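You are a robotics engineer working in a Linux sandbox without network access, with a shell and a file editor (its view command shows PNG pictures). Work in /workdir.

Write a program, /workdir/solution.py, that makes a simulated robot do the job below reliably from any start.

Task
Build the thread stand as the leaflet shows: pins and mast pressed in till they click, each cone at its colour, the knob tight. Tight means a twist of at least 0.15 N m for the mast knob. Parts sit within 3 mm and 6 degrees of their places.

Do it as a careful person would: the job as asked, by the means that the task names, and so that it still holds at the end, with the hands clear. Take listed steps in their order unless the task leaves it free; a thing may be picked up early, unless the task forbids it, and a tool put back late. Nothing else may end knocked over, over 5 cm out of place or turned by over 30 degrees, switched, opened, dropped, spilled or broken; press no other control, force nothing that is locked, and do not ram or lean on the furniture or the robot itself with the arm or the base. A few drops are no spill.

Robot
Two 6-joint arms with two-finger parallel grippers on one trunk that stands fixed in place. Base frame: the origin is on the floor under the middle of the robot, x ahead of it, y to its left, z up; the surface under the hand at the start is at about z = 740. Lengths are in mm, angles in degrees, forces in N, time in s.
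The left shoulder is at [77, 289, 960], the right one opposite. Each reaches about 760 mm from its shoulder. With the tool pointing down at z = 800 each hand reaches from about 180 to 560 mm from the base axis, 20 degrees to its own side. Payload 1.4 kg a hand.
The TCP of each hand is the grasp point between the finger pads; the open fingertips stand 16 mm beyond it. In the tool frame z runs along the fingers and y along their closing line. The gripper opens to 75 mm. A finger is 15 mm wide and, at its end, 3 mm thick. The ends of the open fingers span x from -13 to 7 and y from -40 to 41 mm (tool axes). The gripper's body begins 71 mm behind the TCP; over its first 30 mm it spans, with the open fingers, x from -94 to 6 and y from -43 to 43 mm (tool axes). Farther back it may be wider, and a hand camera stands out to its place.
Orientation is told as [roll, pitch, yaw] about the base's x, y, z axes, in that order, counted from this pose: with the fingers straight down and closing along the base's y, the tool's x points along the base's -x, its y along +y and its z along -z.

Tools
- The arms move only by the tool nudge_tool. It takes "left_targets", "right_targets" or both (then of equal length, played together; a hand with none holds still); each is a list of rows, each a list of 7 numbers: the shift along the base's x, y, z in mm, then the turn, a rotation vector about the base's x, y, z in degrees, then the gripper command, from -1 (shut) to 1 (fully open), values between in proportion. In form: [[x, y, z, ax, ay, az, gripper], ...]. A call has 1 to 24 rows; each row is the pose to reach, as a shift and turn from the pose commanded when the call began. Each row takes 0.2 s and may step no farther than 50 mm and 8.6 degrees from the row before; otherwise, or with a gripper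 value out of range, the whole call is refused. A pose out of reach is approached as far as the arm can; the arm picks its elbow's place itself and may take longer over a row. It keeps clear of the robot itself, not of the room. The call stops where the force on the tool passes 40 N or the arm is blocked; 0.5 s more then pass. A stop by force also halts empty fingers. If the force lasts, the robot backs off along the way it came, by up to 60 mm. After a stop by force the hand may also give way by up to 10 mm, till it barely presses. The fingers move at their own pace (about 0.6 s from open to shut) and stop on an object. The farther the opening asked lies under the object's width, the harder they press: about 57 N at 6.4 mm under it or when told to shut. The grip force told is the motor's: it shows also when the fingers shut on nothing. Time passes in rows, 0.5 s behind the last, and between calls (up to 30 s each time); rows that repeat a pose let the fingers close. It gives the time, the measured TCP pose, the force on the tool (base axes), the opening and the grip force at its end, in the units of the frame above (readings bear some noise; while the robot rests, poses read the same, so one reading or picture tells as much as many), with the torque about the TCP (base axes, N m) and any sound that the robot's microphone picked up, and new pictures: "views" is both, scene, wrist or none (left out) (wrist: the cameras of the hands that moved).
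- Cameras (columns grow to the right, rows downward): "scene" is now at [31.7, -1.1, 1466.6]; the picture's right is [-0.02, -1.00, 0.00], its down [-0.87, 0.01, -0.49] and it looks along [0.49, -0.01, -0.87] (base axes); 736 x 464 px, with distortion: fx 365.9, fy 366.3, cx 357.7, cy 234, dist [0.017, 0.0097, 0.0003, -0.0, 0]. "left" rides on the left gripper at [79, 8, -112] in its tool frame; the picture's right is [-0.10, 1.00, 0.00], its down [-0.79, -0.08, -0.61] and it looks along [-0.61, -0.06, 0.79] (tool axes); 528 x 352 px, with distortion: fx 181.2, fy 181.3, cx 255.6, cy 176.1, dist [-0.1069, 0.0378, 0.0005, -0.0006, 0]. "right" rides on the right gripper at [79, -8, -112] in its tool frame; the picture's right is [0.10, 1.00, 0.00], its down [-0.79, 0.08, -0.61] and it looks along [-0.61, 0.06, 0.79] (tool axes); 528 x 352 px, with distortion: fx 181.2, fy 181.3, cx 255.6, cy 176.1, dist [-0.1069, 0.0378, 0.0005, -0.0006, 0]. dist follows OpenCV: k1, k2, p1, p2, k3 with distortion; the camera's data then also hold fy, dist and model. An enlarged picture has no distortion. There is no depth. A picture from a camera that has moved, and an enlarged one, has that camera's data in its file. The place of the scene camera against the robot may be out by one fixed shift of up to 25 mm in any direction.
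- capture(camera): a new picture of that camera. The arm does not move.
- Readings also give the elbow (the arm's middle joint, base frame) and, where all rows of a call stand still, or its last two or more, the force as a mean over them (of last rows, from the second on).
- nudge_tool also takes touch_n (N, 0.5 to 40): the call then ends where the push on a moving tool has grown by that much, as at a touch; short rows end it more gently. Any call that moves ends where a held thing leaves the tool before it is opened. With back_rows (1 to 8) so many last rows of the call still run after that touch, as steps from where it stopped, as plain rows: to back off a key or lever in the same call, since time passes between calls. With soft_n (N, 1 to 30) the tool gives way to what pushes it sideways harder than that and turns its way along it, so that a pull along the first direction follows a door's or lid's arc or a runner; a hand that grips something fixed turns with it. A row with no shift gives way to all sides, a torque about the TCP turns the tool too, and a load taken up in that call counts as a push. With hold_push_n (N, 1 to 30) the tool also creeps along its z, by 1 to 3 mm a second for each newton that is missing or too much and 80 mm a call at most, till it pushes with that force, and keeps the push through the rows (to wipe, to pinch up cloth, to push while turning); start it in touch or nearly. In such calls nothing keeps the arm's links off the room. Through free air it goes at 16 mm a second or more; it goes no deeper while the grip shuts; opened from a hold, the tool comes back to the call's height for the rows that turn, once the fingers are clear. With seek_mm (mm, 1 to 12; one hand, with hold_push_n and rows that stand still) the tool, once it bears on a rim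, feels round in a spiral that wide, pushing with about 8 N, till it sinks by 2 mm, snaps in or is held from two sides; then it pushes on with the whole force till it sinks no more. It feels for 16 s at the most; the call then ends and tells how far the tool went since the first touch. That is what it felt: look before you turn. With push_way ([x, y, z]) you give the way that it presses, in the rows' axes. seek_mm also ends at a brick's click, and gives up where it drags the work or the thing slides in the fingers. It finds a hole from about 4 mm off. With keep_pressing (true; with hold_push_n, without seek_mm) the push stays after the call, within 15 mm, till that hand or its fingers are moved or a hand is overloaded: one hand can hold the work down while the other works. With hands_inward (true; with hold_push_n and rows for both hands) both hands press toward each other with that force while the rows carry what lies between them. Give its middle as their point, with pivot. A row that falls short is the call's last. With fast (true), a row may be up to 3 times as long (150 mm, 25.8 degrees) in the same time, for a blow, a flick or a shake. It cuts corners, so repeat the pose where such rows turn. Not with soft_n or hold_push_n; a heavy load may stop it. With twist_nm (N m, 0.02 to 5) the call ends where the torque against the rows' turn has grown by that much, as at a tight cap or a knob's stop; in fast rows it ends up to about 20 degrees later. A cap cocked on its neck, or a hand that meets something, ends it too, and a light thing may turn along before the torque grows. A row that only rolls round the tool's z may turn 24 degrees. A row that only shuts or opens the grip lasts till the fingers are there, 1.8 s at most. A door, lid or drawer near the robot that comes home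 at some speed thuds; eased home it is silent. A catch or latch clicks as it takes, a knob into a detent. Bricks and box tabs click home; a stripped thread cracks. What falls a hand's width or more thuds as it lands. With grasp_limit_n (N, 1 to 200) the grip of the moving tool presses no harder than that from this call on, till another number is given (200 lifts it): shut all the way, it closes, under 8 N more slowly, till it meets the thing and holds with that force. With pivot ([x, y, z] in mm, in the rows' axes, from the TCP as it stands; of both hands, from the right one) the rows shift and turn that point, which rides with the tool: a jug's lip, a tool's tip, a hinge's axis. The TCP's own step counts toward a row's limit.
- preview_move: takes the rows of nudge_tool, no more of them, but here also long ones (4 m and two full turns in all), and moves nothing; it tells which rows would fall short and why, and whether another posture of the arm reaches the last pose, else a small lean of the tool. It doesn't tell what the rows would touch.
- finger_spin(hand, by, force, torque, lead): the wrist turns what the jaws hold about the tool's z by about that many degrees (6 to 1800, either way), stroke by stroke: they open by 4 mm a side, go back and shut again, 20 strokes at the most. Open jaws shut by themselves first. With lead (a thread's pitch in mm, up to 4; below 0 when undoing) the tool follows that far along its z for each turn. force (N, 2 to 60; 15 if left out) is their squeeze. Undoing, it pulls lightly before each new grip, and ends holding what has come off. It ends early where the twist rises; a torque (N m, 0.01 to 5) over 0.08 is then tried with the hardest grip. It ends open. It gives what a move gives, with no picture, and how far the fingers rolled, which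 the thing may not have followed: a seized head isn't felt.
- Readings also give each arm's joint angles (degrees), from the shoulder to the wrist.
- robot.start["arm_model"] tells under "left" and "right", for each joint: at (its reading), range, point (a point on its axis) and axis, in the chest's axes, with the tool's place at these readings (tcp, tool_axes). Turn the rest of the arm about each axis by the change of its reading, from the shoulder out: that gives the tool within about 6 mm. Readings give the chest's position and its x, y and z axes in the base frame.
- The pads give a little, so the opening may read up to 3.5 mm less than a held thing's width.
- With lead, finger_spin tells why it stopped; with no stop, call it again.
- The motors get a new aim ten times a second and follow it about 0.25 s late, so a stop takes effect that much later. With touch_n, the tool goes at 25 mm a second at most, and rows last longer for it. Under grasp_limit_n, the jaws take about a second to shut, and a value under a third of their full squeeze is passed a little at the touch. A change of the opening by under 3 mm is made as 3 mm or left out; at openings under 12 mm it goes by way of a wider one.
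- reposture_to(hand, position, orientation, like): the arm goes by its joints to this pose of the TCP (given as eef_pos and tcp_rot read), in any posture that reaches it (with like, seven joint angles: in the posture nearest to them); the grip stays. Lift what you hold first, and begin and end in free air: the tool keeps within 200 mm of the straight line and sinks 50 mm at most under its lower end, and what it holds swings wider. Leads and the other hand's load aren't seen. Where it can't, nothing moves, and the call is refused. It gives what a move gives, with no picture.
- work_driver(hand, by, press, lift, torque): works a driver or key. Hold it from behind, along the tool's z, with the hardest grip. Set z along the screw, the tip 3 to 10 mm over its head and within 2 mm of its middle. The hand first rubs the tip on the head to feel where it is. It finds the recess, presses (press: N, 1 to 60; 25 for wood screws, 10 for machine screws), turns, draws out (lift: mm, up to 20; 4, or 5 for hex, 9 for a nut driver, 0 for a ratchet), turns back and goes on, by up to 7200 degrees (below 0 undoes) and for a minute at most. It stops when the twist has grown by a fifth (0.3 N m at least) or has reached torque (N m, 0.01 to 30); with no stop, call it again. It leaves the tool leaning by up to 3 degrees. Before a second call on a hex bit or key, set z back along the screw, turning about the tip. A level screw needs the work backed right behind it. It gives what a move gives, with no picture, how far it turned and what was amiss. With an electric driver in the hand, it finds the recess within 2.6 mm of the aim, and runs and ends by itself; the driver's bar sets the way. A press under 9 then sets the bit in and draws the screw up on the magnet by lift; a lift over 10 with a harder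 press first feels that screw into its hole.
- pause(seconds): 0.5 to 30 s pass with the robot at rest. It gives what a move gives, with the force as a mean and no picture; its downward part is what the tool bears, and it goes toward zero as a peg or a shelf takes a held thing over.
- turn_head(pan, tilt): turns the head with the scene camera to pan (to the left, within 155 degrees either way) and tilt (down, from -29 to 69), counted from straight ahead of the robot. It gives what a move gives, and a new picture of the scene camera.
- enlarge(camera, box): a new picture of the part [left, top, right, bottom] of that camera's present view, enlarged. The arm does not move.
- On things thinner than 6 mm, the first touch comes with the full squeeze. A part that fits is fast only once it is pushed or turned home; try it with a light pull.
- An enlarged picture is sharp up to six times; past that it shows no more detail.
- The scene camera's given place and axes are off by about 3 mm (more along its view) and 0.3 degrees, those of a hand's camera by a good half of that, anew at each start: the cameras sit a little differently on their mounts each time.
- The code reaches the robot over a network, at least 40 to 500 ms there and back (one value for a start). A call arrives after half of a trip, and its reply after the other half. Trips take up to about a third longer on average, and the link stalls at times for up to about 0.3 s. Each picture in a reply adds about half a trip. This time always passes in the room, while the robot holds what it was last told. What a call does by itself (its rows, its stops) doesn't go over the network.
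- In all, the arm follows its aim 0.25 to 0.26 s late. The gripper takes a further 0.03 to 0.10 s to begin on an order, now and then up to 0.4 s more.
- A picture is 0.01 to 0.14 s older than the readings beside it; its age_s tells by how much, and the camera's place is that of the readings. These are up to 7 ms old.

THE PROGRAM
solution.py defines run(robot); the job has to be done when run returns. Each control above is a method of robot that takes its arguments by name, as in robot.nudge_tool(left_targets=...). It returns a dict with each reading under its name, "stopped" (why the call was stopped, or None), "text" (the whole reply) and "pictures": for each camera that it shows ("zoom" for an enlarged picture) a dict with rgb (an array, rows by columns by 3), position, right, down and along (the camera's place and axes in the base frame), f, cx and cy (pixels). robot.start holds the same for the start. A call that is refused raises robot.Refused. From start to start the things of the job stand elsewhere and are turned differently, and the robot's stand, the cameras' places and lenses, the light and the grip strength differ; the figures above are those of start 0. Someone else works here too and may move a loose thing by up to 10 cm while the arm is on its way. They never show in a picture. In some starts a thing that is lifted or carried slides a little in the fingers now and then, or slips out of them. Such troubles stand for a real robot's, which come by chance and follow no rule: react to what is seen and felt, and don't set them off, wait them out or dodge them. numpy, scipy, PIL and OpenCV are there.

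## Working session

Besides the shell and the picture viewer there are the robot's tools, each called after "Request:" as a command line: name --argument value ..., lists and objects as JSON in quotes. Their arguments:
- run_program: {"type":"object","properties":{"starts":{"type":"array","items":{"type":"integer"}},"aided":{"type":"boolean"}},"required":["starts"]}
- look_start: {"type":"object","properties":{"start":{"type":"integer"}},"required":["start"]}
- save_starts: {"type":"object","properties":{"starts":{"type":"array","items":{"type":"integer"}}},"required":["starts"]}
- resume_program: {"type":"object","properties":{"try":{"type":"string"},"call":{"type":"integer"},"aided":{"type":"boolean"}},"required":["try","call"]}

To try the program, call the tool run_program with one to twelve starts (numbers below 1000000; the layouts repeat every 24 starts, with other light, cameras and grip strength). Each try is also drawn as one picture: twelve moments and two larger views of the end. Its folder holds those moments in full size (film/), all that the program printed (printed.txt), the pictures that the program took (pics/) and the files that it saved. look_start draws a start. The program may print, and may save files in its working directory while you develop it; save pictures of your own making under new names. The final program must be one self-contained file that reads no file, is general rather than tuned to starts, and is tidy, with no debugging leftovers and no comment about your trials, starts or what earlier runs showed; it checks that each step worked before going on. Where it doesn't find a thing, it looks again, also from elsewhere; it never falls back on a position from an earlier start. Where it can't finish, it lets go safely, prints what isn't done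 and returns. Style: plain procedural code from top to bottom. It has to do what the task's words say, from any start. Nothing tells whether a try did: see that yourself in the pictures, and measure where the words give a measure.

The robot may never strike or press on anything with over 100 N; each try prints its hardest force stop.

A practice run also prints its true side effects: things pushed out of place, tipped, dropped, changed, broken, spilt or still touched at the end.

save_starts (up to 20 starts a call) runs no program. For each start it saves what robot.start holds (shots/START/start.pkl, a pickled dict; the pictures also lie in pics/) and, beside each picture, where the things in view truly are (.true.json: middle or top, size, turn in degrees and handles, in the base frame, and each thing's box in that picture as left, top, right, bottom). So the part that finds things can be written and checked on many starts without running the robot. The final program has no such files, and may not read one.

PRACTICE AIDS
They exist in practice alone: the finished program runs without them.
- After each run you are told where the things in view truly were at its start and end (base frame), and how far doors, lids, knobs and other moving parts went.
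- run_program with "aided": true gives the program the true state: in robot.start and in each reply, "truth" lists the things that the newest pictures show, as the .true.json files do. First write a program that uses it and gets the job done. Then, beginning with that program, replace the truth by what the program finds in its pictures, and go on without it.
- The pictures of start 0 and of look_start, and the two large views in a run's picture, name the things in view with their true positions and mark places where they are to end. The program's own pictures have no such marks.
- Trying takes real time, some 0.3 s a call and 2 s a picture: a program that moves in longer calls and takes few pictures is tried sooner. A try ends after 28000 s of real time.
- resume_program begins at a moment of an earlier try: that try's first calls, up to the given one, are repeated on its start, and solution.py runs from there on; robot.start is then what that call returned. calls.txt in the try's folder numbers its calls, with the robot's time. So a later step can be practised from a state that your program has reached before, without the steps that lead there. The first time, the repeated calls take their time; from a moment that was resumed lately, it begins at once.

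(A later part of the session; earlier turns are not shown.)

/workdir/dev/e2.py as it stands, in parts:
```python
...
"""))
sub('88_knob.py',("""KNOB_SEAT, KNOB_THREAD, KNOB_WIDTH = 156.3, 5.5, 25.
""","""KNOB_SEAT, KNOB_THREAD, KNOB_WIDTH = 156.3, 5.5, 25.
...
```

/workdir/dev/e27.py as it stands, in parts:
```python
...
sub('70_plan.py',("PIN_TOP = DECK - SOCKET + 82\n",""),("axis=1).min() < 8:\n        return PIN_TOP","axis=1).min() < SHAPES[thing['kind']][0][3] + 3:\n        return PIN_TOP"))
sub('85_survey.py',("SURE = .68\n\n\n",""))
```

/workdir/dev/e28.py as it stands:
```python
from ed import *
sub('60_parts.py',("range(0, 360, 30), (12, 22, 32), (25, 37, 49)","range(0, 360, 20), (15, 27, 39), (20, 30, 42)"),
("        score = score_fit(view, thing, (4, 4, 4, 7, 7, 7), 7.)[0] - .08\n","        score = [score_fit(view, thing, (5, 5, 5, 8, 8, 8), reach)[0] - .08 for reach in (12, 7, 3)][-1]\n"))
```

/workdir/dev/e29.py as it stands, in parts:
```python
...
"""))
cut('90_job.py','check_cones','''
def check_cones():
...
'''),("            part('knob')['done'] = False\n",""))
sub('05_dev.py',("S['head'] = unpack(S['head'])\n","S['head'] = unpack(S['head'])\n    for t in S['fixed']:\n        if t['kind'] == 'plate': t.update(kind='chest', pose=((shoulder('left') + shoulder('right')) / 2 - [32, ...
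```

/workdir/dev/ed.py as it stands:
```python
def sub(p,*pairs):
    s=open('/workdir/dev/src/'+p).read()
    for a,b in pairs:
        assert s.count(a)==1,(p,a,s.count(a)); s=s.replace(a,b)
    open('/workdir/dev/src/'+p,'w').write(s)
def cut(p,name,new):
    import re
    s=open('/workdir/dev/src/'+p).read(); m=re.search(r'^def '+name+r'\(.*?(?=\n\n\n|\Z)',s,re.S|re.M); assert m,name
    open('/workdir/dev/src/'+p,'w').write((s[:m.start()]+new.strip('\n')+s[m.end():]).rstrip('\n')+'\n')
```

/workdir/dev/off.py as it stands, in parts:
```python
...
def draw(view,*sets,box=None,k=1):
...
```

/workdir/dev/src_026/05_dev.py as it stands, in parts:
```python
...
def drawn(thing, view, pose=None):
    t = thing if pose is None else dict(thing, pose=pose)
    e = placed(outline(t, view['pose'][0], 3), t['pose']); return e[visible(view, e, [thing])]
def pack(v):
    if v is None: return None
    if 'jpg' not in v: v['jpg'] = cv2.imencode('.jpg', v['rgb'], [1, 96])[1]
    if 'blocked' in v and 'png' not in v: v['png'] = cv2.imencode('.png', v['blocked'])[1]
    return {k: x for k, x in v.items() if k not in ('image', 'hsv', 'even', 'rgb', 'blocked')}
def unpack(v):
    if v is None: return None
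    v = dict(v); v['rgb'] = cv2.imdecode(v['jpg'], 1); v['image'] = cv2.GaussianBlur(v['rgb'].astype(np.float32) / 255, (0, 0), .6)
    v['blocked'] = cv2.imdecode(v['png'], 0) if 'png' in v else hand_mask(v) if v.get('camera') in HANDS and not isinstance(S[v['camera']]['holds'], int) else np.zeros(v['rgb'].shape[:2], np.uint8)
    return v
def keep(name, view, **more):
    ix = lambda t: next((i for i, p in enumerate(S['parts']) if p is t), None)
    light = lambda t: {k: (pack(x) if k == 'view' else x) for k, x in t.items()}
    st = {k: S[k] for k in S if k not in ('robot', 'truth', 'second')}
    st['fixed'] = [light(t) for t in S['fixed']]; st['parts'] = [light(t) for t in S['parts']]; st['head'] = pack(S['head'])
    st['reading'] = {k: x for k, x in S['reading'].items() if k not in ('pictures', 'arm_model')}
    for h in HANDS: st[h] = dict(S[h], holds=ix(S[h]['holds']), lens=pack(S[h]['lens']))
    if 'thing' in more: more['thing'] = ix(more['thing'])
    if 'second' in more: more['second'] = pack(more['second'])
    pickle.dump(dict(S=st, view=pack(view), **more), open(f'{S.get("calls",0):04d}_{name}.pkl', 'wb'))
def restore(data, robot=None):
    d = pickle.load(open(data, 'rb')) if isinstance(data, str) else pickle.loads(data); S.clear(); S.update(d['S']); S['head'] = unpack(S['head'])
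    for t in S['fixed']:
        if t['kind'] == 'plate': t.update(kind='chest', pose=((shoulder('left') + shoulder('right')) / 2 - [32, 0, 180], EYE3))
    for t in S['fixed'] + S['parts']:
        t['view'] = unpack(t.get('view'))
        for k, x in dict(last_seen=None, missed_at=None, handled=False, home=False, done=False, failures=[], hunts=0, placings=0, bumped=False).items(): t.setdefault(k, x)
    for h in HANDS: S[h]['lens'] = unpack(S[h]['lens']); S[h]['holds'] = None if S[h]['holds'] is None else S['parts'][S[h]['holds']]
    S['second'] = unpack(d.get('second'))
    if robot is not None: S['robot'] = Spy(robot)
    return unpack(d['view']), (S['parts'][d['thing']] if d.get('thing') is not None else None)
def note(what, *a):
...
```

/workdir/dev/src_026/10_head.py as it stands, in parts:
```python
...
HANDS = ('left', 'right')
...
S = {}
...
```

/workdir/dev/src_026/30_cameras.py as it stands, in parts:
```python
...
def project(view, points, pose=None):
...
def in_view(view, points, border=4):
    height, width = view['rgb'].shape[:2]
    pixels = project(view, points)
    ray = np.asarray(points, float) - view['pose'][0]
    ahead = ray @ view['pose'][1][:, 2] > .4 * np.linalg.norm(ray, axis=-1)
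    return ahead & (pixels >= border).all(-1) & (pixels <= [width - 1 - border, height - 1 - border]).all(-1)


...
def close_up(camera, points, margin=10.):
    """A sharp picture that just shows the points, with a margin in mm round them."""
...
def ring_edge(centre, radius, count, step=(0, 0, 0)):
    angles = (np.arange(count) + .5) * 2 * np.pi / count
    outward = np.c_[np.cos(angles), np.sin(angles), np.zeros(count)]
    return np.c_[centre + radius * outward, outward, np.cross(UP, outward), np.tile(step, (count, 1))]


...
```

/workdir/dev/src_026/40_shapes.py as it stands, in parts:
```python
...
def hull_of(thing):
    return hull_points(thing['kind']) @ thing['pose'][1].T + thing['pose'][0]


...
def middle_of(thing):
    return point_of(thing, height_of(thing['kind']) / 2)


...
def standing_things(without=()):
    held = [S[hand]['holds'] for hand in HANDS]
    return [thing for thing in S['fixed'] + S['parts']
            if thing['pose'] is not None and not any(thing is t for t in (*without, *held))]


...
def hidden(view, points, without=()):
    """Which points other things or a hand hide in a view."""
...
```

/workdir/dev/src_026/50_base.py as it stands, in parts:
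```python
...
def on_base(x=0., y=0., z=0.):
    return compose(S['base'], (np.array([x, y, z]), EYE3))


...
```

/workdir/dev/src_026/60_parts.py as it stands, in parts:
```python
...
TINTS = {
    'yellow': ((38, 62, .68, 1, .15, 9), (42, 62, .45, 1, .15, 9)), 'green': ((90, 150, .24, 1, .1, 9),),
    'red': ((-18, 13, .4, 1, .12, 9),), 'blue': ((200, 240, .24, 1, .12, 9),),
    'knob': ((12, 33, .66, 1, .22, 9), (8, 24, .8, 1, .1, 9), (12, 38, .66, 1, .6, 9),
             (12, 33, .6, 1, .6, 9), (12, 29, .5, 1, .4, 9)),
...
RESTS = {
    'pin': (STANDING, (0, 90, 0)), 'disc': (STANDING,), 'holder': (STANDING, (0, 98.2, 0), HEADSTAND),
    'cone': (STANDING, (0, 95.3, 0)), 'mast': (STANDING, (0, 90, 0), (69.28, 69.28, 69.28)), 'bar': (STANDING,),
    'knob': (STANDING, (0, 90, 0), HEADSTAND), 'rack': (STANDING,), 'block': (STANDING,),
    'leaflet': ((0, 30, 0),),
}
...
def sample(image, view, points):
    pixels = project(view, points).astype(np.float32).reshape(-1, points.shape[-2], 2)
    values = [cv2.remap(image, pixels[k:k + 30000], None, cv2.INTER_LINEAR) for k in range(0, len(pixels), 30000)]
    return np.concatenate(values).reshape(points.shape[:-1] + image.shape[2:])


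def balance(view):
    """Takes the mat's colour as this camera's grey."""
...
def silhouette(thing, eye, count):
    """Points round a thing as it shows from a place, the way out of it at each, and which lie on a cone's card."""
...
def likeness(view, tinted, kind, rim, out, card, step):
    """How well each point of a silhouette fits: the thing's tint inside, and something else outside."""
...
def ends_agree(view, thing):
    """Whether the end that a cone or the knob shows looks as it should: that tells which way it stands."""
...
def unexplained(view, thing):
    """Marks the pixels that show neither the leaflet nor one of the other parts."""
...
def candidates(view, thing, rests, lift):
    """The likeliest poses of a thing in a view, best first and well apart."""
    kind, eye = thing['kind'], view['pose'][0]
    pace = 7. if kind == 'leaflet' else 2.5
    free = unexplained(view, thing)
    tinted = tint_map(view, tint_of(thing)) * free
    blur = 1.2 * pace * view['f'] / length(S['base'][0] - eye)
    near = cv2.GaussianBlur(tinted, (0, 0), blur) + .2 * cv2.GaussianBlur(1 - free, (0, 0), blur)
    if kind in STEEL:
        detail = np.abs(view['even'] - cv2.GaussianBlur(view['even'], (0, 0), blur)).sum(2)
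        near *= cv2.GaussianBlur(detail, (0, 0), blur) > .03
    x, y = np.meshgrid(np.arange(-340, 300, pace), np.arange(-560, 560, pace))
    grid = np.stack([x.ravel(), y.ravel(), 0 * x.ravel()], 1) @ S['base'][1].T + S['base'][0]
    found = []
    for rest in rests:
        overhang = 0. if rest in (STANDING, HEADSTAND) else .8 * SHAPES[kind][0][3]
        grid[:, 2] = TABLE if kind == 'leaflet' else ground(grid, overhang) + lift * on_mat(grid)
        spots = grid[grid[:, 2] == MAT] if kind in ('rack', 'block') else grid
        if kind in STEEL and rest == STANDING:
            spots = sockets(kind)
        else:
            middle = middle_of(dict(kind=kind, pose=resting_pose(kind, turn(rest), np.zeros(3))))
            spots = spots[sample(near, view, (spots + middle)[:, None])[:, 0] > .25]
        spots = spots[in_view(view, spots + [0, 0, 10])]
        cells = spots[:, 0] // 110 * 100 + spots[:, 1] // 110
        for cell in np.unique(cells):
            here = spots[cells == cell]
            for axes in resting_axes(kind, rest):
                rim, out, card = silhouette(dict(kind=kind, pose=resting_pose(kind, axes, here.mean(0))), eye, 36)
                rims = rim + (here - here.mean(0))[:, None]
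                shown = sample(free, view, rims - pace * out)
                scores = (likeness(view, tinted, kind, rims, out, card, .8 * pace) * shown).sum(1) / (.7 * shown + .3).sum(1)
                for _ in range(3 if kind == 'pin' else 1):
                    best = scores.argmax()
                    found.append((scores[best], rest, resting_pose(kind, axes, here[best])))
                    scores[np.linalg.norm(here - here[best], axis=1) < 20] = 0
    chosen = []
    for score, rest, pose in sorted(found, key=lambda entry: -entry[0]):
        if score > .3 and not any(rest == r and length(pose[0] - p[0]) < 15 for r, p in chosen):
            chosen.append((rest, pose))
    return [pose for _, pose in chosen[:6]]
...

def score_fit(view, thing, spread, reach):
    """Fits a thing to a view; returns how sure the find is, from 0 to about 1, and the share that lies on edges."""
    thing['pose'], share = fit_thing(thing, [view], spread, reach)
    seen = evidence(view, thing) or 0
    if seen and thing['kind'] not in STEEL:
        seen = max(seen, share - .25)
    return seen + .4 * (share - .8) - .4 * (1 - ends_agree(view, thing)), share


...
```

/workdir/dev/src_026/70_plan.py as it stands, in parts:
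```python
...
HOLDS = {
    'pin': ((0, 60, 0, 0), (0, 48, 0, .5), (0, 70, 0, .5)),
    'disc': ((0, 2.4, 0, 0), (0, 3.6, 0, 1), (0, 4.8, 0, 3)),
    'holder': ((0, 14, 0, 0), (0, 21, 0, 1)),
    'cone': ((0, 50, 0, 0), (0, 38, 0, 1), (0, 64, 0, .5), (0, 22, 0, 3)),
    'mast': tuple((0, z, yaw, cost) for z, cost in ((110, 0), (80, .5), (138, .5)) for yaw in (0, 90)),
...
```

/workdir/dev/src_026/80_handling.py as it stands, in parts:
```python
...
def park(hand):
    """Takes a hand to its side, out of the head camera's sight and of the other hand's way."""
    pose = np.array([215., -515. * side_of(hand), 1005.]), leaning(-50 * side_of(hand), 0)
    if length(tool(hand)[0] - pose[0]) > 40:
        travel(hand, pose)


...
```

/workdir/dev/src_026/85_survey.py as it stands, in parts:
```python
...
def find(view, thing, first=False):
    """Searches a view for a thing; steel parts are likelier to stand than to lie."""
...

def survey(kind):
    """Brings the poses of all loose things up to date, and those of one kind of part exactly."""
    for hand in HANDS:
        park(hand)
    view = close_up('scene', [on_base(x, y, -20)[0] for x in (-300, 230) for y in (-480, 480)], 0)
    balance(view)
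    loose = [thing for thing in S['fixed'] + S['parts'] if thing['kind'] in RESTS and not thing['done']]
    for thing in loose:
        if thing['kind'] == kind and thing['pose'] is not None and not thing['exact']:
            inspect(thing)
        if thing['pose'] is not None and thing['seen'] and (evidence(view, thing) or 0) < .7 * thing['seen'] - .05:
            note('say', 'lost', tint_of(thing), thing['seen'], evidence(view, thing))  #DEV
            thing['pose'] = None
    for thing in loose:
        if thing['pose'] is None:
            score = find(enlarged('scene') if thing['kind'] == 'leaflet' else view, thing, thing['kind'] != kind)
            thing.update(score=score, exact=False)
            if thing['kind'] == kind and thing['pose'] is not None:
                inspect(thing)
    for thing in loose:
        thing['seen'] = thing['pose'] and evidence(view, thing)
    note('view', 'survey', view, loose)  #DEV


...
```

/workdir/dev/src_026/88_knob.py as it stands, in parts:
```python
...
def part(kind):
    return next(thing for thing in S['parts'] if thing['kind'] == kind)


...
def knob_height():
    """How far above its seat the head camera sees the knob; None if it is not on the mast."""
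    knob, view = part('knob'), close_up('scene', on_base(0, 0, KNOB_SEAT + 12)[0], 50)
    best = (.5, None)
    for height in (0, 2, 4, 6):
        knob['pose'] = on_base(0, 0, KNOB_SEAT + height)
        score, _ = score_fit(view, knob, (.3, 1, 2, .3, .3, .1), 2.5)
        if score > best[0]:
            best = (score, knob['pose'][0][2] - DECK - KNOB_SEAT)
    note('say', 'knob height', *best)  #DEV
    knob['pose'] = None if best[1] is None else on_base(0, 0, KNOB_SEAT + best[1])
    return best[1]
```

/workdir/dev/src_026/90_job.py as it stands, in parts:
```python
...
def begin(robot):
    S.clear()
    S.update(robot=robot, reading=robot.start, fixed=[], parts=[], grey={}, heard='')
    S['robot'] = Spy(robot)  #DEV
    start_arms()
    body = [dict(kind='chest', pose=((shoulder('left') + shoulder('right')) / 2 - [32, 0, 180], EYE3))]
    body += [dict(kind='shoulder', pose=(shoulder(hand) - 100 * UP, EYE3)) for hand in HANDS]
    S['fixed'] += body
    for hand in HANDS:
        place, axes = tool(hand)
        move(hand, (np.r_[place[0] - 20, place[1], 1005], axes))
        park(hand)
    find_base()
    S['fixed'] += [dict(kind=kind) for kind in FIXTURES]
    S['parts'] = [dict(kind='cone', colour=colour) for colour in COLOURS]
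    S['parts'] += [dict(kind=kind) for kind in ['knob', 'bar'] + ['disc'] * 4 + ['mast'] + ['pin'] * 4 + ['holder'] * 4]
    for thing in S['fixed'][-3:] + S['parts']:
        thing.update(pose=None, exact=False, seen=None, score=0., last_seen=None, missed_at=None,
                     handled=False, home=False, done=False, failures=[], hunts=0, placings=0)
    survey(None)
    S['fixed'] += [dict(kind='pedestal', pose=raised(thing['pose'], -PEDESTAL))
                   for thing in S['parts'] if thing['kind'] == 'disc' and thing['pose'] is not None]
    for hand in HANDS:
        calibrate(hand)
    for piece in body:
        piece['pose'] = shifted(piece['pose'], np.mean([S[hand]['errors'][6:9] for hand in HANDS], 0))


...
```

```bash
cd /workdir/dev; cat > /tmp/e.py <<'E'
import sys; sys.path.insert(0,'/workdir/dev')
from ed import *
sub('60_parts.py',
("""    'yellow': ((38, 62, .68, 1, .15, 9), (42, 62, .45, 1, .15, 9)), 'green': ((90, 150, .24, 1, .1, 9),),
    'red': ((-18, 13, .4, 1, .12, 9),), 'blue': ((200, 240, .24, 1, .12, 9),),
""","""    'yellow': ((38, 62, .68, 1, .15, 9), (42, 62, .45, 1, .15, 9), (56, 80, .33, 1, .7, 9)),
    'green': ((90, 150, .24, 1, .1, 9),), 'red': ((-18, 13, .4, 1, .12, 9),), 'blue': ((200, 240, .24, 1, .12, 9),),
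"""),
('''def score_fit(view, thing, spread, reach):''','''def novelty(thing, points):
    """What speaks for a handled thing being at each of some points: the overview has to show a change there."""
    if not thing['handled']:
        return np.zeros(len(points))
    view = S['overview']
    return sample(view['news'], view, points[:, None])[:, 0] * in_view(view, points)


def score_fit(view, thing, spread, reach):'''),
("""    return seen + .4 * (share - .8) - .4 * (1 - ends_agree(view, thing)), share
""","""    rim, out, _ = silhouette(thing, S['overview']['pose'][0], 36)
    news = novelty(thing, rim - 1.5 * out) * ~hidden(S['overview'], rim - 1.5 * out, [thing])
    return seen + .4 * (share - .8) - .4 * (1 - ends_agree(view, thing)) + news.mean(), share
"""),
("""            spots = spots[sample(near, view, (spots + middle)[:, None])[:, 0] > .25]
""","""            spots = spots[sample(near, view, (spots + middle)[:, None])[:, 0] > .25]
"""),
("""                scores = (likeness(view, tinted, kind, rims, out, card, .8 * pace) * shown).sum(1) / (.7 * shown + .3).sum(1)
""","""                fits = likeness(view, tinted, kind, rims, out, card, .8 * pace) + novelty(thing, rims - .6 * pace * out)
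                scores = (fits * shown).sum(1) / (.7 * shown + .3).sum(1)
"""),
("""    if not thing['handled']:
        return np.zeros(len(points))
    view = S['overview']
    return sample(view['news'], view, points[:, None])[:, 0] * in_view(view, points)
""","""    view = S['overview']
    return sample(view['news'], view, points) * in_view(view, points) if thing['handled'] else 0.
"""),
("""+ news.mean(), share""","""+ news.mean(), share"""),
)
sub('85_survey.py',
('''def survey(kind):''','''def take_overview():
    """A picture of the whole work place, with a map of what it tells for or against a part having come to each pixel.

    A part changes the picture wherever it comes to rest, except where one like it lay at first.
    """
    for hand in HANDS:
        park(hand)
    view = close_up('scene', [on_base(x, y, -20)[0] for x in (-300, 230) for y in (-480, 480)], 0)
    balance(view)
    now = cv2.GaussianBlur(view['image'], (0, 0), 1)
    first = S.setdefault('backdrop', now)
    changed = np.linalg.norm(now - first, axis=2) > .015 + .05 * np.linalg.norm(now + first, axis=2)
    view['news'] = np.where(changed, .15, -.35 * S['vacant']).astype(np.float32)
    S['overview'] = view
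    return view


def survey(kind):'''),
("""    for hand in HANDS:
        park(hand)
    view = close_up('scene', [on_base(x, y, -20)[0] for x in (-300, 230) for y in (-480, 480)], 0)
    balance(view)
    loose =""","""    view = take_overview()
    loose ="""),
)
sub('90_job.py',
("fixed=[], parts=[], grey={}, heard='')","fixed=[], parts=[], grey={}, heard='', vacant=0.)"),
("""    survey(None)
""","""    survey(None)
    S['vacant'] = cv2.erode(unexplained(S['overview'], None), np.ones((5, 5)))
"""))
sub('88_knob.py',("    best = (.5, None)\n    for height","    best = (.62, None)\n    for height"))
sub('05_dev.py',("st['head'] = pack(S['head'])\n","st['head'] = pack(S['head']); st['overview'] = pack(S.get('overview'))\n    if 'backdrop' in st: st['backdrop'] = cv2.imencode('.jpg', (st['backdrop'] * 255).round().astype(np.uint8), [1, 98])[1]; st['vacant'] = cv2.imencode('.png', np.atleast_2d(st['vacant']).astype(np.uint8))[1]\n"),
("    if 'blocked' in v and 'png' not in v:","    if 'news' in v and 'newspng' not in v: v['newspng'] = cv2.imencode('.png', (v['news'] * 100 + 50).round().astype(np.uint8))[1]\n    if 'blocked' in v and 'png' not in v:"),
("'rgb', 'blocked')}","'rgb', 'blocked', 'news')}"),
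("    return v\ndef keep","    if 'newspng' in v: v['news'] = (cv2.imdecode(v['newspng'], 0).astype(np.float32) - 50) / 100\n    return v\ndef keep"),
("S['head'] = unpack(S['head'])\n","S['head'] = unpack(S['head']); S['overview'] = unpack(S.get('overview'))\n    if 'backdrop' in S: S['backdrop'] = cv2.imdecode(S['backdrop'], 1).astype(np.float32) / 255; S['vacant'] = cv2.imdecode(S['vacant'], 0).astype(np.float32)\n"),
)
E
cat ed.py; python3 /tmp/e.py; cat mock.py | head -80
```

```text
def sub(p,*pairs):
    s=open('/workdir/dev/src/'+p).read()
    for a,b in pairs:
        assert s.count(a)==1,(p,a,s.count(a)); s=s.replace(a,b)
    open('/workdir/dev/src/'+p,'w').write(s)
def cut(p,name,new):
    import re
    s=open('/workdir/dev/src/'+p).read(); m=re.search(r'^def '+name+r'\(.*?(?=\n\n\n|\Z)',s,re.S|re.M); assert m,name
    open('/workdir/dev/src/'+p,'w').write((s[:m.start()]+new.strip('\n')+s[m.end():]).rstrip('\n')+'\n')
"""perfect-kinematics mock: exercises planning and motion code without pictures"""
import p1, off
from p1 import *
G=off.__dict__; YAW=[]; TW=[]
class Mock:
    Refused=Exception
    def __init__(s): s.cmd={h:reading(h) for h in HANDS}; s.r=dict(S['reading']); s.rows=0; s.calls=0; s.low=99
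    def nudge_tool(s,views=None,**kw):
        h='left' if 'left_targets' in kw else 'right'; rows=np.array(kw[h+'_targets']); assert 1<=len(rows)<=24
        prev=s.cmd[h]
        for row in rows:
            p=displaced(s.cmd[h],row[:6]); d=difference(p,prev); assert length(d[:3])<=50 and length(d[3:])<=8.6,d; prev=p
            m=reach_margin(h,p)
            if m<-5 and m<s.low: s.low=m; print('    out of reach',h,p[0],m,joints_for(h,p))
        s.cmd[h]=p; R=p[1]@DOWN; s.rows+=len(rows); s.calls+=1
        s.r[h+'_eef_pos']=p[0]; s.r[h+'_tcp_rot']=np.degrees([np.arctan2(R[2,1],R[2,2]),-np.arcsin(R[2,0]),np.arctan2(R[1,0],R[0,0])])
        w=37.5*(rows[-1][6]+1); s.r[h+'_gripper_width']=w if w>0 else S['w']-1
        s.r.update(stopped=None,text='heard: snap' if S[h]['holds'] and S[h]['holds']['kind'] in STEEL and held_pose(h,p)[0][2]<759 else ''); return dict(s.r)
def nt(what,*a):
    if what=='travel' and (a[3]<0 or V): print('    travel',*a)
    if what=='say' and a[0] in('TROUBLE','replan'): print('   ',*a)
    if what=='plan': S['w']=a[0]['width']; print('  ',tint_of(a[0]['thing']),desc(a[0]),end='\n' if V else '')
def sv(kind):
    for h in HANDS: park(h)
def hunt_(t): raise Trouble('hunt '+t['kind'])
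G.update(find_mount=lambda *a:None,note=nt,locate=lambda h,l=False:dict(located=True),measure_held=lambda h,l=False:True,sight=lambda *a:None,bar_turn=lambda:YAW.pop() if YAW else 0,knob_height=lambda:0,twist=lambda h:(TW.append(1),.5*(len(TW)>40))[1],balance=lambda v:S['grey'].update(left=1,right=1),close_up=lambda *a:None,fit_thing=lambda t,*a:(t['pose'],1),evidence=lambda *a:1,survey=sv,hunt=hunt_,JOINT_PLAY=np.zeros(6))
V='v' in sys.argv
if __name__=='__main__':
  for n in [int(a) for a in sys.argv[1:] if a!='v']:
    world(n); S.update(grey={},heard=''); S['robot']=m=Mock(); print('==',n); t0=time.time()
    for t in S['parts']: t.update(score=1,view=None)
    for h in HANDS: park(h); calibrate(h)
    try:
        assemble('pin',[(None,on_base(0,y,-12)) for y in PIN_HOLES])
        assemble('disc',[(None,on_base(0,y,0)) for y in PIN_HOLES[::-1]])
        assemble('holder',[(None,on_base(0,y,4.8)) for y in PIN_HOLES])
        assemble('cone',[(c,on_base(0,y,4.8)) for c,y in zip(S['labels'],PIN_HOLES)][::-1])
        assemble('mast',[(None,on_base(0,0,-12))]); assemble('bar',[(None,on_base(0,0,148.3))]); YAW[:]=[0,0,0,-5,-5,0,5]; TW.clear(); S['w']=25; fasten_knob()
    except Trouble as e: print('TROUBLE',e)
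    print('\n  rows',m.rows,'calls',m.calls,'cpu',round(time.time()-t0))
```

```bash
cd /workdir/dev; cat > /tmp/e.py <<'E'
import sys; sys.path.insert(0,'/workdir/dev')
from ed import *
cut('60_parts.py','unexplained','''
def uncovered(view, things):
    """Marks the pixels that show none of some things."""
    mask = np.ones(view['rgb'].shape[:2], np.float32)
    for thing in things:
        if thing['pose'] is not None and in_view(view, hull_of(thing), -200).all():
            cv2.fillConvexPoly(mask, cv2.convexHull(project(view, hull_of(thing)).round().astype(np.int32)), 0)
    return mask
''')
sub('60_parts.py',("    free = unexplained(view, thing)\n","    free = uncovered(view, [known for known in standing_things([thing]) if known['kind'] in (*HOLDS, 'leaflet')])\n"))
sub('90_job.py',("    S['vacant'] = cv2.erode(unexplained(S['overview'], None), np.ones((5, 5)))\n",""),("vacant=0.","vacant=1."))
sub('85_survey.py',("    note('view', 'survey', view, loose)  #DEV\n","    S['vacant'] *= cv2.erode(uncovered(view, [thing for thing in loose if not thing['handled']]), np.ones((5, 5)))\n    note('view', 'survey', view, loose)  #DEV\n"),
("except where one like it lay at first.","except perhaps where a part lay at first."))
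E
python3 /tmp/e.py
cat >> off.py <<'E'
def with_news(f):
    """restore an old survey pickle and give it the news map from the run's first survey"""
    first=sorted(glob.glob(os.path.dirname(f)+'/*_survey.pkl'))[0]
    b,_=restore(first); vac=cv2.erode(uncovered(b,[t for t in S['fixed']+S['parts'] if t['kind'] in RESTS]),np.ones((5,5))); back=cv2.GaussianBlur(b['image'],(0,0),1)
    fs=[x for x in sorted(glob.glob(os.path.dirname(f)+'/*_survey.pkl')) if os.path.basename(x)[:4]>=os.path.basename(f)[:4]]
    o,_=restore(f if f.endswith('survey.pkl') or not fs else fs[0]); v,t=restore(f)
    now=cv2.GaussianBlur(o['image'],(0,0),1); ch=np.linalg.norm(now-back,axis=2)>.015+.05*np.linalg.norm(now+back,axis=2)
    o['news']=np.where(ch,.15,-.35*vac).astype(np.float32); S.update(overview=o,vacant=vac,backdrop=back)
    return v,t
E
cat > d2.py <<'E'
from off import *
import off
def nt(what,*a):
    if what=='candidate': print(round(a[1][0][0],2),round(a[2],2),(middle_of(dict(a[0],pose=a[1][0][1]))-S['base'][0]).round(),a[1][0][1][1][:,2])
off.note=nt
v,_=with_news('/workdir/runs/026_start57/0619_survey.pkl'); t=part('mast'); t['pose']=None; print(t['handled'])
t0=time.time(); print(find(v,t),time.time()-t0)
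im=draw(v,drawn(t,v)); n=cv2.cvtColor(((S['overview']['news']+.35)*500).astype(np.uint8),cv2.COLOR_GRAY2BGR)
cv2.imwrite('/tmp/a.png',np.hstack([im,n]))
E
python3 d2.py; cat drop1.py
```

```text
True
0.17 0.25 [-190. -311.   70.] [-0.  0.  1.]
1.0 0.64 [-101. -175.  -11.] [ 1.  -0.1  0. ]
0.93 0.58 [-104. -175.  -11.] [-1.   0.1  0. ]
0.64 0.7 [ -97. -175.  -13.] [ 1.  -0.1 -0. ]
0.66 0.47 [  87. -292.  -11.] [-0. -1.  0.]
0.69 0.45 [  88. -282.  -13.] [0. 1. 0.]
0.68 0.45 [  87. -283.  -11.] [ 0.  1. -0.]
1.0027919 51.43022036552429
from p1 import *
rng=np.random.default_rng(int(sys.argv[1])); N=int(sys.argv[2])
ORDER=(('pin',-12,PIN_HOLES),('disc',0,PIN_HOLES[::-1]),('holder',4.8,PIN_HOLES),('cone',4.8,PIN_HOLES[::-1]),('mast',-12,(0,)),('bar',148.3,(0,)),('knob',162,(0,)))
for kind in sys.argv[3:]:
  bad=0; t0=time.time(); cs=[]
  for it in range(N):
    n=int(rng.integers(24)); world(n)
    for k,z,ys in ORDER:
        ps=[p for p in S['parts'] if p['kind']==k]
        if k=='cone': ps.sort(key=lambda p:ys.index(PIN_HOLES[S['labels'].index(p['colour'])]))
        m=len(ps) if k!=kind else int(rng.integers(len(ps)))
        for p,y in list(zip(ps,ys))[:m]: p.update(pose=on_base(0,y,z),done=True)
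        if k==kind: thing,goal=ps[m],on_base(0,ys[m],z); break
    while 1:
        rest=RESTS[kind][int(rng.integers(kind in STEEL or kind=='cone',len(RESTS[kind])))]
        spot=on_base(rng.uniform(-250,120),rng.uniform(-400,400))[0] if rng.random()<.5 else goal[0]+np.r_[rng.normal(0,70,2),0]
        if spot[0]<225: continue
        yaw=rng.uniform(0,360); spot[2]=ground(spot); pose=resting_pose(kind,about_z(yaw)@turn(rest),spot)
        h=hull_of(dict(thing,pose=pose))
        if gaps(h[None],np.zeros(len(h)),standing_things([thing]))[0]>-.3: break
    thing['pose']=pose; o=[]
    for _ in range(4):
        m=plan(thing,goal)
        if not m: o.append('FAIL'); break
        o.append(desc(m)); thing['pose']=m['place']
        if len(o)==1: cs.append(m['cost'])
        if m['last']: break
    if not m or not m['last'] or cs[-1]>45:
        bad+=not m; print(' ',kind,'lay',n,'base',S['base'][0][:2],'rel',(spot-S['base'][0]).round(),'rest',rest,'yaw %.0f'%yaw,'gap %.0f'%gaps(h[None],np.zeros(len(h)),[t for t in standing_things([thing]) if t['kind']!='mat' and not (spot[2]==DECK and t['kind'] in('base','cleats'))])[0],*o,flush=True)
  print(kind,'failed',bad,'of',N,'median cost %.0f'%np.median(cs),'%.0fs'%(time.time()-t0),flush=True)
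```

View /tmp/a.png

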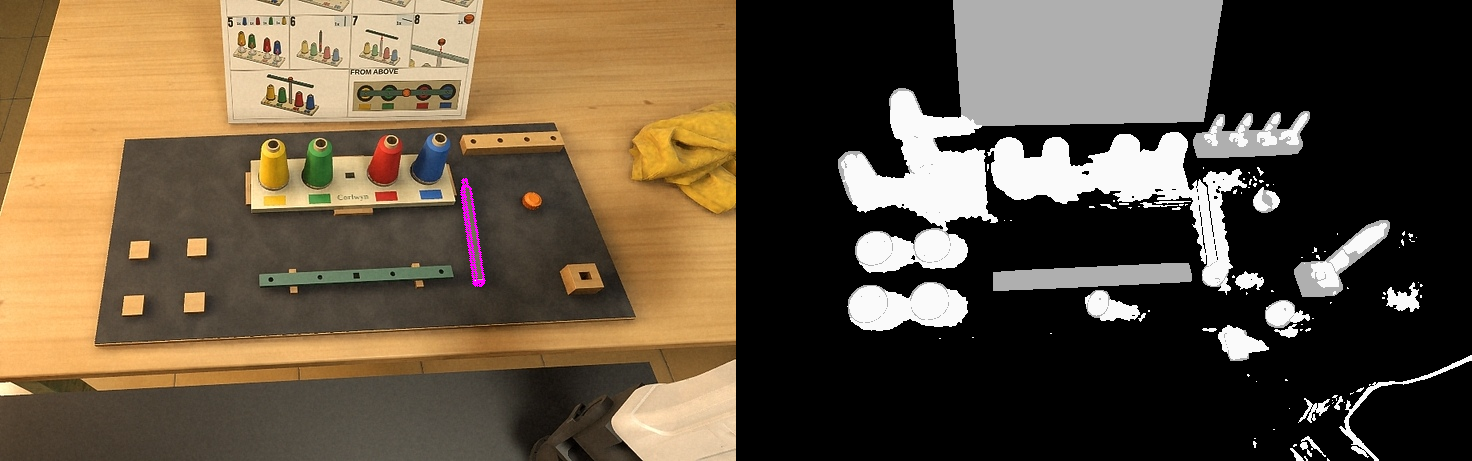

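```bash
cd /workdir/dev; cat > /tmp/e.py <<'E'
import sys; sys.path.insert(0,'/workdir/dev')
from ed import *
sub('60_parts.py',
("    return sample(view['news'], view, points) * in_view(view, points) if thing['handled'] else 0.\n",
 "    return sample(view['news'], view, points) * in_view(view, points) if thing['handled'] else np.zeros(points.shape[:-1])\n"),
("""            spots = spots[sample(near, view, (spots + middle)[:, None])[:, 0] > .25]
""","""            middles = (spots + middle)[:, None]
            likely = novelty(thing, middles + ring_edge(0, 5, 6)[:, :3]).mean(1) > -.25 - (view is not S['overview'])
            spots = spots[likely & (sample(near, view, middles)[:, 0] > .25)]
"""))
sub('85_survey.py',("[thing for thing in loose if not thing['handled']]","[thing for thing in S['parts'] if not thing['handled']]"))
E
python3 /tmp/e.py; sed -i "s/\[t for t in S\['fixed'\]+S\['parts'\] if t\['kind'\] in RESTS\]/S['parts']/" off.py; python3 d2.py
cat > d3.py <<'E'
# for every survey with a handled part whose pose came from search: redo it with the news map
from off import *
import off,re
off.note=lambda *a: None
for run in sorted(glob.glob('/workdir/runs/02[346]_start*/')):
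    L=open(run+'log.txt').read().split('\n'); hand=set()
    for l in L:
        m=re.match(r'\[(\d+) \d+s\] found (\w+) ([\d.]+)(.*)',l)
        if m and int(m[1])>40: print(run[-12:],l[:120])
E
python3 d3.py | head -90
```

```text
True
0.17 0.25 [-190. -311.   70.] [-0.  0.  1.]
1.0 0.64 [-101. -175.  -11.] [ 1.  -0.1  0. ]
0.93 0.58 [-104. -175.  -11.] [-1.   0.1  0. ]
0.64 0.7 [ -97. -175.  -13.] [ 1.  -0.1 -0. ]
0.52 0.54 [ -96. -175.  -13.] [-1.   0.1  0. ]
0.64 0.47 [  87. -292.  -11.] [-0. -1.  0.]
0.68 0.45 [  88. -282.  -13.] [0. 1. 0.]
1.0027919 49.258588790893555
023_start39/ [315 423s] found holder 0.72 [-138. -378.  -15.] [-0.8 -0.6 -0.1]
023_start39/ [402 579s] found holder 0.75 [-137. -381.  -15.] [-0.8 -0.5 -0.1]
023_start39/ [458 674s] found holder 0.96 [-156. -395.  -29.] [0. 0. 1.]
023_start39/ [459 674s] found holder 0.0
023_start39/ [462 676s] found holder 0.9 [-155. -395.  -29.] [ 0. -0.  1.]
023_start39/ [463 676s] found holder 0.9 [-155. -395.  -29.] [0. 0. 1.]
023_start45/ [492 750s] found green 0.88 [149. 332. -29.] [-0. -0.  1.]
023_start45/ [506 778s] found yellow 0.59 [ 18. 319.   6.] [ 1.  -0.1 -0.1]
023_start45/ [509 784s] found yellow 0.87 [ 18. 319.   5.] [ 1.  -0.1 -0.1]
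023_start45/ [510 784s] found yellow 0.0
023_start45/ [513 788s] found yellow 0.0
023_start45/ [516 790s] found yellow 0.0
023_start45/ [519 793s] found yellow 0.0
023_start45/ [522 796s] found yellow 0.92 [ 19. 319.   5.] [ 1.  -0.1 -0.1]
023_start45/ [523 796s] found yellow 0.0
023_start45/ [526 801s] found yellow 0.0
023_start45/ [529 805s] found yellow 0.0
023_start45/ [533 813s] found yellow 0.0
023_start45/ [536 816s] found yellow 0.0
023_start45/ [539 819s] found yellow 0.0
023_start45/ [542 823s] found yellow 0.0
023_start45/ [545 826s] found yellow 0.0
023_start45/ [548 829s] found yellow 0.0
023_start45/ [550 833s] found yellow 0.63 [ 18. 319.   6.] [ 1.  -0.1 -0.1]
023_start45/ [551 833s] found yellow 0.62 [ 18. 319.   6.] [ 1.  -0.1 -0.1]
023_start45/ [581 884s] found yellow 0.86 [ 18. 319.   5.] [ 1.  -0.1 -0.1]
023_start45/ [582 884s] found yellow 0.87 [ 18. 319.   5.] [ 1.  -0.1 -0.1]
023_start45/ [876 1274s] found mast 0.67 [-257. -318.  -11.] [ 1. -0.  0.]
023_start45/ [876 1274s] found bar 0.8 [-185.   10.  -10.] [0. 0. 1.]
023_start45/ [879 1282s] found mast 0.68 [-174. -300.  -11.] [ 1. -0. -0.]
023_start45/ [880 1282s] found mast 0.84 [-263. -300.  -13.] [ 1. -0. -0.]
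023_start45/ [896 1312s] found mast 0.66 [-263. -319.  -11.] [ 1.  0. -0.]
023_start45/ [899 1320s] found mast 0.77 [ -22. -299.  -11.] [-1. -0.  0.]
023_start45/ [900 1320s] found mast 0.78 [-269. -300.  -13.] [ 1.  0. -0.]
023_start45/ [1100 1561s] found mast 0.79 [-253. -345.  -13.] [1.  0.2 0. ]
023_start45/ [1108 1579s] found mast 0.64 [-250. -366.   -7.] [ 0.9  0.4 -0.1]
023_start45/ [1111 1587s] found mast 0.62 [-274. -329.  -10.] [1.  0.1 0.2]
023_start45/ [1112 1587s] found mast 0.85 [ 166. -223.  -21.] [ 0.  1. -0.]
023_start45/ [1117 1607s] found mast 0.98 [ 170. -250.  -24.] [ 0.  1. -0.]
023_start45/ [1118 1607s] found mast 0.98 [ 170. -249.  -24.] [ 0.  1. -0.]
023_start56/ [547 764s] found yellow 0.86 [ 21. 315.   6.] [ 0.9 -0.3 -0.1]
023_start67/ [517 828s] found green 0.91 [-200. -200.    6.] [ 0.9 -0.5 -0.1]
023_start67/ [638 1005s] found knob 0.98 [-109. -169.  -18.] [-0. -0.  1.]
024_start26/ [631 1025s] found knob 0.61 [-108. -137.   -6.] [-0. -1.  0.]
024_start26/ [634 1031s] found knob 0.8 [-118. -151.   -6.] [ 0.9  0.4 -0. ]
024_start26/ [635 1031s] found knob 0.78 [-118. -151.   -6.] [0.9 0.4 0. ]
024_start26/ [640 1045s] found knob 0.82 [-118. -151.   -6.] [ 0.9  0.4 -0. ]
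024_start26/ [641 1045s] found knob 0.78 [-118. -151.   -6.] [0.9 0.4 0. ]
024_start33/ [404 538s] found holder 0.94 [-260. -176.  -16.] [-1.   0.  -0.1]
024_start33/ [405 538s] found holder 0.96 [-260. -176.  -16.] [-1.   0.  -0.1]
024_start33/ [410 545s] found holder 0.96 [-260. -176.  -16.] [-1.   0.  -0.1]
024_start33/ [411 545s] found holder 0.97 [-260. -176.  -16.] [-1.   0.  -0.1]
024_start42/ [484 844s] found holder 1.0 [-254. -198.  -16.] [-1.  -0.1 -0.1]
024_start42/ [495 870s] found holder 1.0 [-254. -198.  -16.] [-1.  -0.1 -0.1]
024_start42/ [637 1104s] found holder 1.0 [-254. -198.  -16.] [-1.  -0.1 -0.1]
024_start42/ [695 1204s] found holder 1.0 [-254. -198.  -16.] [-1.  -0.1 -0.1]
024_start42/ [734 1283s] found holder 1.0 [-254. -198.  -16.] [-1.  -0.1 -0.1]
024_start42/ [839 1459s] found holder 1.0 [-254. -198.  -16.] [-1.  -0.1 -0.1]
024_start47/ [565 940s] found blue 0.88 [ 61. 241. -18.] [-0. -0.  1.]
024_start47/ [580 975s] found blue 0.86 [ 61. 241. -18.] [-0. -0.  1.]
024_start47/ [767 1269s] found knob 0.0
024_start47/ [767 1269s] found knob 1.03 [-203.  -52.   -6.] [-0.1 -1.   0. ]
026_start36/ [307 437s] found holder 1.08 [-101. -234.  -18.] [-0.  0.  1.]
026_start49/ [446 753s] found holder 1.07 [-214.  -72.  -18.] [-0. -0.  1.]
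026_start49/ [543 932s] found holder 1.08 [-124. -155.   -4.] [-0.8 -0.6 -0.1]
026_start49/ [830 1480s] found bar 1.01 [-132.    6.  -18.] [-0.  0.  1.]
026_start57/ [262 401s] found disc 0.9 [-98. 340. -18.] [-0. -0.  1.]
026_start57/ [618 964s] found mast 0.0
026_start57/ [618 964s] found mast 0.89 [122. 146. -22.] [-0. -1.  0.]
026_start57/ [619 964s] found mast 0.79 [119.  63. -22.] [-0. -1. -0.]
026_start57/ [622 1016s] found mast 0.76 [116.  79. -22.] [ 0. -1. -0.]
026_start57/ [623 1016s] found mast 0.8 [119. -17. -24.] [-0.  1. -0.]
026_start57/ [628 1053s] found mast 0.78 [118. -77. -24.] [0. 1. 0.]
026_start57/ [629 1053s] found mast 0.79 [ 117. -111.  -22.] [ 0.  1. -0.]
026_start59/ [567 873s] found yellow 0.65 [  3. 123.   0.] [-0. -0.  1.]
026_start59/ [571 883s] found yellow 0.54 [  3. 119.   0.] [-0.  0.  1.]
026_start59/ [572 883s] found yellow 0.67 [  1. 121.   4.] [-0.  0.  1.]
026_start59/ [1041 1608s] found yellow 0.67 [  3. 123.   0.] [-0. -0.  1.]
026_start70/ [289 472s] found holder 0.66 [-108. -407.  -15.] [ 0.5  0.8 -0.1]
026_start70/ [378 626s] found holder 0.98 [-101. -380.  -15.] [-0.  -1.  -0.1]
026_start70/ [379 626s] found holder 1.0 [-101. -380.  -16.] [-0.  -1.  -0.1]
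```

```bash
cd /workdir/dev; uptime; python3 -c "
import cProfile,pstats
cProfile.run(open('d2.py').read(),'/tmp/prof')
pstats.Stats('/tmp/prof').sort_stats('cumtime').print_stats(22)" | tail -28 | cut -c1-150
```

```text
 16:55:10 up 20:43,  0 users,  load average: 0.63, 0.31, 0.12
   Ordered by: cumulative time
   List reduced from 2290 to 22 due to restriction <22>

   ncalls  tottime  percall  cumtime  percall filename:lineno(function)
    385/1    0.002    0.000   54.169   54.169 {built-in method builtins.exec}
        1    0.000    0.000   53.727   53.727 /workdir/dev/src/85_survey.py:5(find)
        2    0.005    0.002   53.727   26.863 /workdir/dev/src/60_parts.py:343(search)
        2    3.106    1.553   53.408   26.704 /workdir/dev/src/60_parts.py:271(candidates)
   101472    0.606    0.000   21.890    0.000 /workdir/dev/src/60_parts.py:62(sample)
    16914    1.532    0.000   19.564    0.001 /workdir/dev/src/60_parts.py:104(likeness)
    16916    0.107    0.000   18.705    0.001 /workdir/dev/src/60_parts.py:326(novelty)
   119740   15.615    0.000   17.310    0.000 /workdir/dev/src/30_cameras.py:13(project)
    17025    2.799    0.000   15.052    0.001 /workdir/dev/src/30_cameras.py:25(in_view)
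   243545   13.145    0.000   13.145    0.000 {method 'reduce' of 'numpy.ufunc' objects}
    34107    0.019    0.000    6.233    0.000 {method 'all' of 'numpy.ndarray' objects}
   101596    5.948    0.000    5.948    0.000 {remap}
    16930    0.779    0.000    3.766    0.000 /workdir/dev/src/60_parts.py:86(silhouette)
     6007    0.145    0.000    3.182    0.001 {built-in method builtins.any}
  1548255    0.621    0.000    3.037    0.000 /workdir/dev/src/60_parts.py:312(<genexpr>)
   826401    0.454    0.000    2.655    0.000 /workdir/dev/src/10_head.py:43(length)
    16930    0.109    0.000    1.106    0.000 /workdir/dev/src/10_head.py:68(swing)
```

```bash
cd /workdir/dev; cat build.sh; ls x*.py; cat x0.py; ls -t x*.py | head -3 | xargs -I{} sh -c 'echo == {}; cat {}' | cut -c1-220; sed -n '/PLAN mast/,$p' ../runs/026_start57/log.txt | head -40 | cut -c1-260
```

```text
#!/bin/bash
# build.sh main.py : dev build;  build.sh final : clean build
cd /workdir/dev
if [ "$1" = final ]; then cat src/[1-9]*.py | grep -v '#DEV' > ../solution.py
else cat src/10_head.py src/05_dev.py $(ls src/[2-9]*.py) "$@" > ../solution.py; fi
python3 -m py_compile ../solution.py; rm -rf ../__pycache__
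x0.py
x1.py
x2.py
x3.py
x4.py
x5.py
x6.py
x9.py
x_common.py
xprev.py
== xprev.py

def run(robot):
    S.clear(); S.update(robot=robot, reading=robot.start, fixed=[], parts=[], grey={}, heard='')
    start_arms()
    out=[]
    for hand in ('right',):
        for y in (-150,-315):
          for z in (750,):
            az=heading(np.array([220,y,0])-shoulder(hand))
            for roll in (-115,-90,-60,0,60,90,115):
                for tx,ty in ((0,0),(0,-15),(0,15),(0,30),(20,0),(-20,0),(20,20),(-20,20)):
                    axes=about_z(az)@turn([tx,ty,0])@about_z(roll)@DOWN
                    poses=[(np.array([x,y,z+0.]),axes) for x in np.arange(320,150,-7.5)]
                    rows=[[float(v) for v in (*difference(p,S[hand]['command']),0.)] for p in poses]
                    try: r=robot.preview_move(**{hand+'_targets':rows}); t=r['text']
                    except robot.Refused as e: t='REFUSED '+str(e)
                    out.append((hand,poses,t,(y,z,roll,tx,ty)))
    pickle.dump(dict(out=out,start={k:v for k,v in robot.start.items() if k!='pictures'}),open('prev.pkl','wb'))
    print(out[0][2]); print(out[5][2]); print({k:v for k,v in r.items() if k!='text'})
== x9.py

def run(robot):
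    S.clear(); S.update(robot=robot, reading=robot.start, fixed=[], parts=[], grey={}, heard='')
    start_arms()
    rng = np.random.default_rng(int(abs(robot.start['right_eef_pos'][0]))); out = []
    for hand in HANDS:
        move(hand, (np.r_[tool(hand)[0][0] - 20, tool(hand)[0][1], 1005], tool(hand)[1]))
        park(hand)
    for hand in HANDS:
        travel(hand, (np.array([380., -250. * side_of(hand), 950.]), leaning(0, 20)))
        n = 0
        while n < 350:
            p = np.array([rng.uniform(130, 340), -side_of(hand) * rng.uniform(-120, 540), rng.uniform(755, 1020)])
            pose = p, leaning(heading(p - shoulder(hand)) + rng.uniform(-70, 70), rng.uniform(-20, 70))
            if reach_margin(hand, pose) < 0: continue
            n += 1
            r = robot.preview_move(**{hand + '_targets': [[float(v) for v in (*difference(pose, S[hand]['command']), 0)]]})
            out.append((hand, pose, r['text']))
        park(hand)
    pickle.dump((out, {h: {k: S[h][k] for k in ('shoulder', 'mount', 'errors')} for h in HANDS}), open('prev.pkl', 'wb'))
== x0.py
[604 938s] ==== PLAN mast right 7.24 from [-190. -310.  -18.] up to [  0.   0. -12.] last grip [ -3.1   0.  110.9] tilt 23 margin 85 J [-36.  -1. 134.  27.  77. -32.] > tilt 23 margin 105 J [22. 32. 89. 36. 98. 23.] cpu 78
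[604 938s] travel right 970 0 2.0 11
[606 945s] locate right  [-1.1  0.3  0.8  0.9 -0.3 -0.2] 0.98 228
[607 945s] take mast [ 0.2  0.3  3.7 -0.1 -0.3 -0.1] 0.9 ev 0.89 w 28.4
[608 946s] settle right 1 [-0.3  0.7  0. ] -0.63 [ 0.3 -0.1 -0.1]
[609 951s] settle right 0 [-0.3 -0.9  0. ] 1.35 [ 0.2 -0.2 -0.7]
[610 952s] shut right at [ 300.6 -437.1  864. ] miss [ 0.5  1.1 -1.5 -0.4  0.3  0.7] F [-1.3, -0.1, 1.3] T [0.03, 0.05, -0.01] w 13.2 g 52.4
[612 955s] travel right 1070 40 1.08 23
[613 955s]   SAYS nudge_tool stopped in row 11 (right hand): the held thing left the tool; the commanded pose is now the measured one | heard: thud
[613 958s] say TROUBLE the right hand was stopped on its way: stopped in row 11 (right hand): the held thing left the tool; the commanded pose is now the measured one
[615 961s] travel right 885 0 5.0 10
[618 964s] say inspect mast -0.11 0.07 [-0.   0.2  0.2  0.3 -0.1  0.1] False
[618 964s] found mast 0.0
[618 964s] found mast 0.89 [122. 146. -22.] [-0. -1.  0.]
[619 964s] say inspect mast 0.63 0.42 [ 0.4 -0.7 -0.  -0.   0.   0.1] False
[619 964s] found mast 0.79 [119.  63. -22.] [-0. -1. -0.]
[619 964s] say HUNT mast
[619 964s] travel right 885 0 5.0 16
[621 1016s] locate right  [-0.2 -0.1  0.9  0.3  0.   0.1] 1.0 119
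[622 1016s] found mast 0.76 [116.  79. -22.] [ 0. -1. -0.]
[623 1016s] found mast 0.8 [119. -17. -24.] [-0.  1. -0.]
[623 1016s] travel right 885 0 5.0 16
[625 1047s] say HUNT mast
[625 1047s] travel right 885 0 5.0 17
[627 1053s] locate right  [-0.8 -0.2  0.1 -0.1  0.1  0.1] 1.0 97
[628 1053s] found mast 0.78 [118. -77. -24.] [0. 1. 0.]
[629 1053s] found mast 0.79 [ 117. -111.  -22.] [ 0.  1. -0.]
[629 1053s] travel right 885 0 5.0 17
[631 1078s] say STOPPED a mast is out of reach ['mast', 'guide bar', 'knob', 'last check']
```

```bash
cd /workdir/dev; cat x6.py | cut -c1-250; echo ======; cat x_common.py | cut -c1-250 | head -30; echo; sed -n 608,620p ../runs/026_start57/calls.txt | cut -c1-200; ls -la ../runs/026_start57/0619_survey.pkl; ls ../runs | tail -3
```

```text
def run(robot):
    np.set_printoptions(precision=2, suppress=True, linewidth=250, floatmode='fixed', sign=' ')
    S.clear(); S.update(robot=robot, reading=robot.start, fixed=[], parts=[], grey={}, heard=''); S['robot'] = Spy(robot)
    start_arms(); h = 'left'; park('right')
    goal = (np.array([470., 60, 960]), leaning(-30, 30)); move(h, goal, rest=3)
    def step(d, n, tag):
        p0 = reading(h); q0 = read_angles(h); c = S[h]['command']
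        send(h, [shifted(c, np.array(d, float))] * n)
        log(tag, n, np.array(d, float), 'moved', difference(reading(h), p0), 'lead', difference(S[h]['command'], reading(h)), 'J', joints(h, S[h]['command'])[0] - read_angles(h))
    for k in range(6): step([0, 0, 0], 1, 'still')
    for k in range(3): step([0, 0, 0], 8, 'still')
    for k in range(3):
        p0 = reading(h); S['reading'] = robot.pause(seconds=1); log('pause', difference(reading(h), p0))
    for k in range(8): step([.5, 0, 0], 1, 'x')
    for k in range(8): step([-.5, 0, 0], 1, 'x')
    for k in range(6): step([0, .5, 0], 1, 'y')
    for k in range(6): step([0, 0, -1], 1, 'z')
    for k in range(4):
        step([0, 0, 15], 2, 'up'); step([0, 0, -15], 2, 'down')
======
def begin(robot):
    S.clear(); S.update(robot=Spy(robot), reading=robot.start, fixed=[], parts=[]); start_arms()
    T={'left':(np.array([230,500,1000.]),leaning(45,0)),'right':(np.array([200,-530,1010.]),leaning(-55,0))}
    for h in HANDS:
        p,R=tool(h); move(h,(np.array([p[0]-20,p[1],1000]),R),T[h])
    S['park']=T
    find_base(); log('base',S['base'][0],turn_of(S['base'][1]),S['head_error'],S['labels'])
    b=[t for t in robot.start['truth'] if t['name']=='thread guide bar'][0]['centre']
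    S['true_base']=(np.array([b[0]+170,b[1]-10,769.]),EYE3)
def from_truth(p): return compose(compose(S['base'],inverse(S['true_base'])),(np.array(p,float),EYE3))
def facing(hand,p): return heading(p-shoulder(hand))
def calibrate(hand):
    for d,dy,tilt in (((-170,0,190),0,15),((-130,60,130),-25,30),((-120,-60,120),25,35)):
        p=on_base(*d)[0]; p[1]-=side_of(hand)*50
        move(hand,(p,leaning(facing(hand,p)+dy,tilt)),rest=2); locate(hand)
    log('errors',S[hand]['errors'])
def above(pose,h): return shifted(pose,h*UP)
def down_way(hand):
    return [float(v) for v in reading(hand)[1]@tool(hand)[1].T@-UP]

608 946.5 s nudge_tool
609 951.1 s nudge_tool
610 952.4 s nudge_tool
611 953.7 s nudge_tool
612 955.0 s nudge_tool
613 957.9 s nudge_tool
614 959.1 s nudge_tool
615 961.0 s nudge_tool
616 964.1 s nudge_tool
617 964.3 s enlarge
618 964.5 s enlarge
619 994.8 s enlarge
620 1015.7 s nudge_tool
-rw-r--r-- 1 agent agent 451578 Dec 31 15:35 ../runs/026_start57/0619_survey.pkl
026_start59
026_start66
026_start70
```

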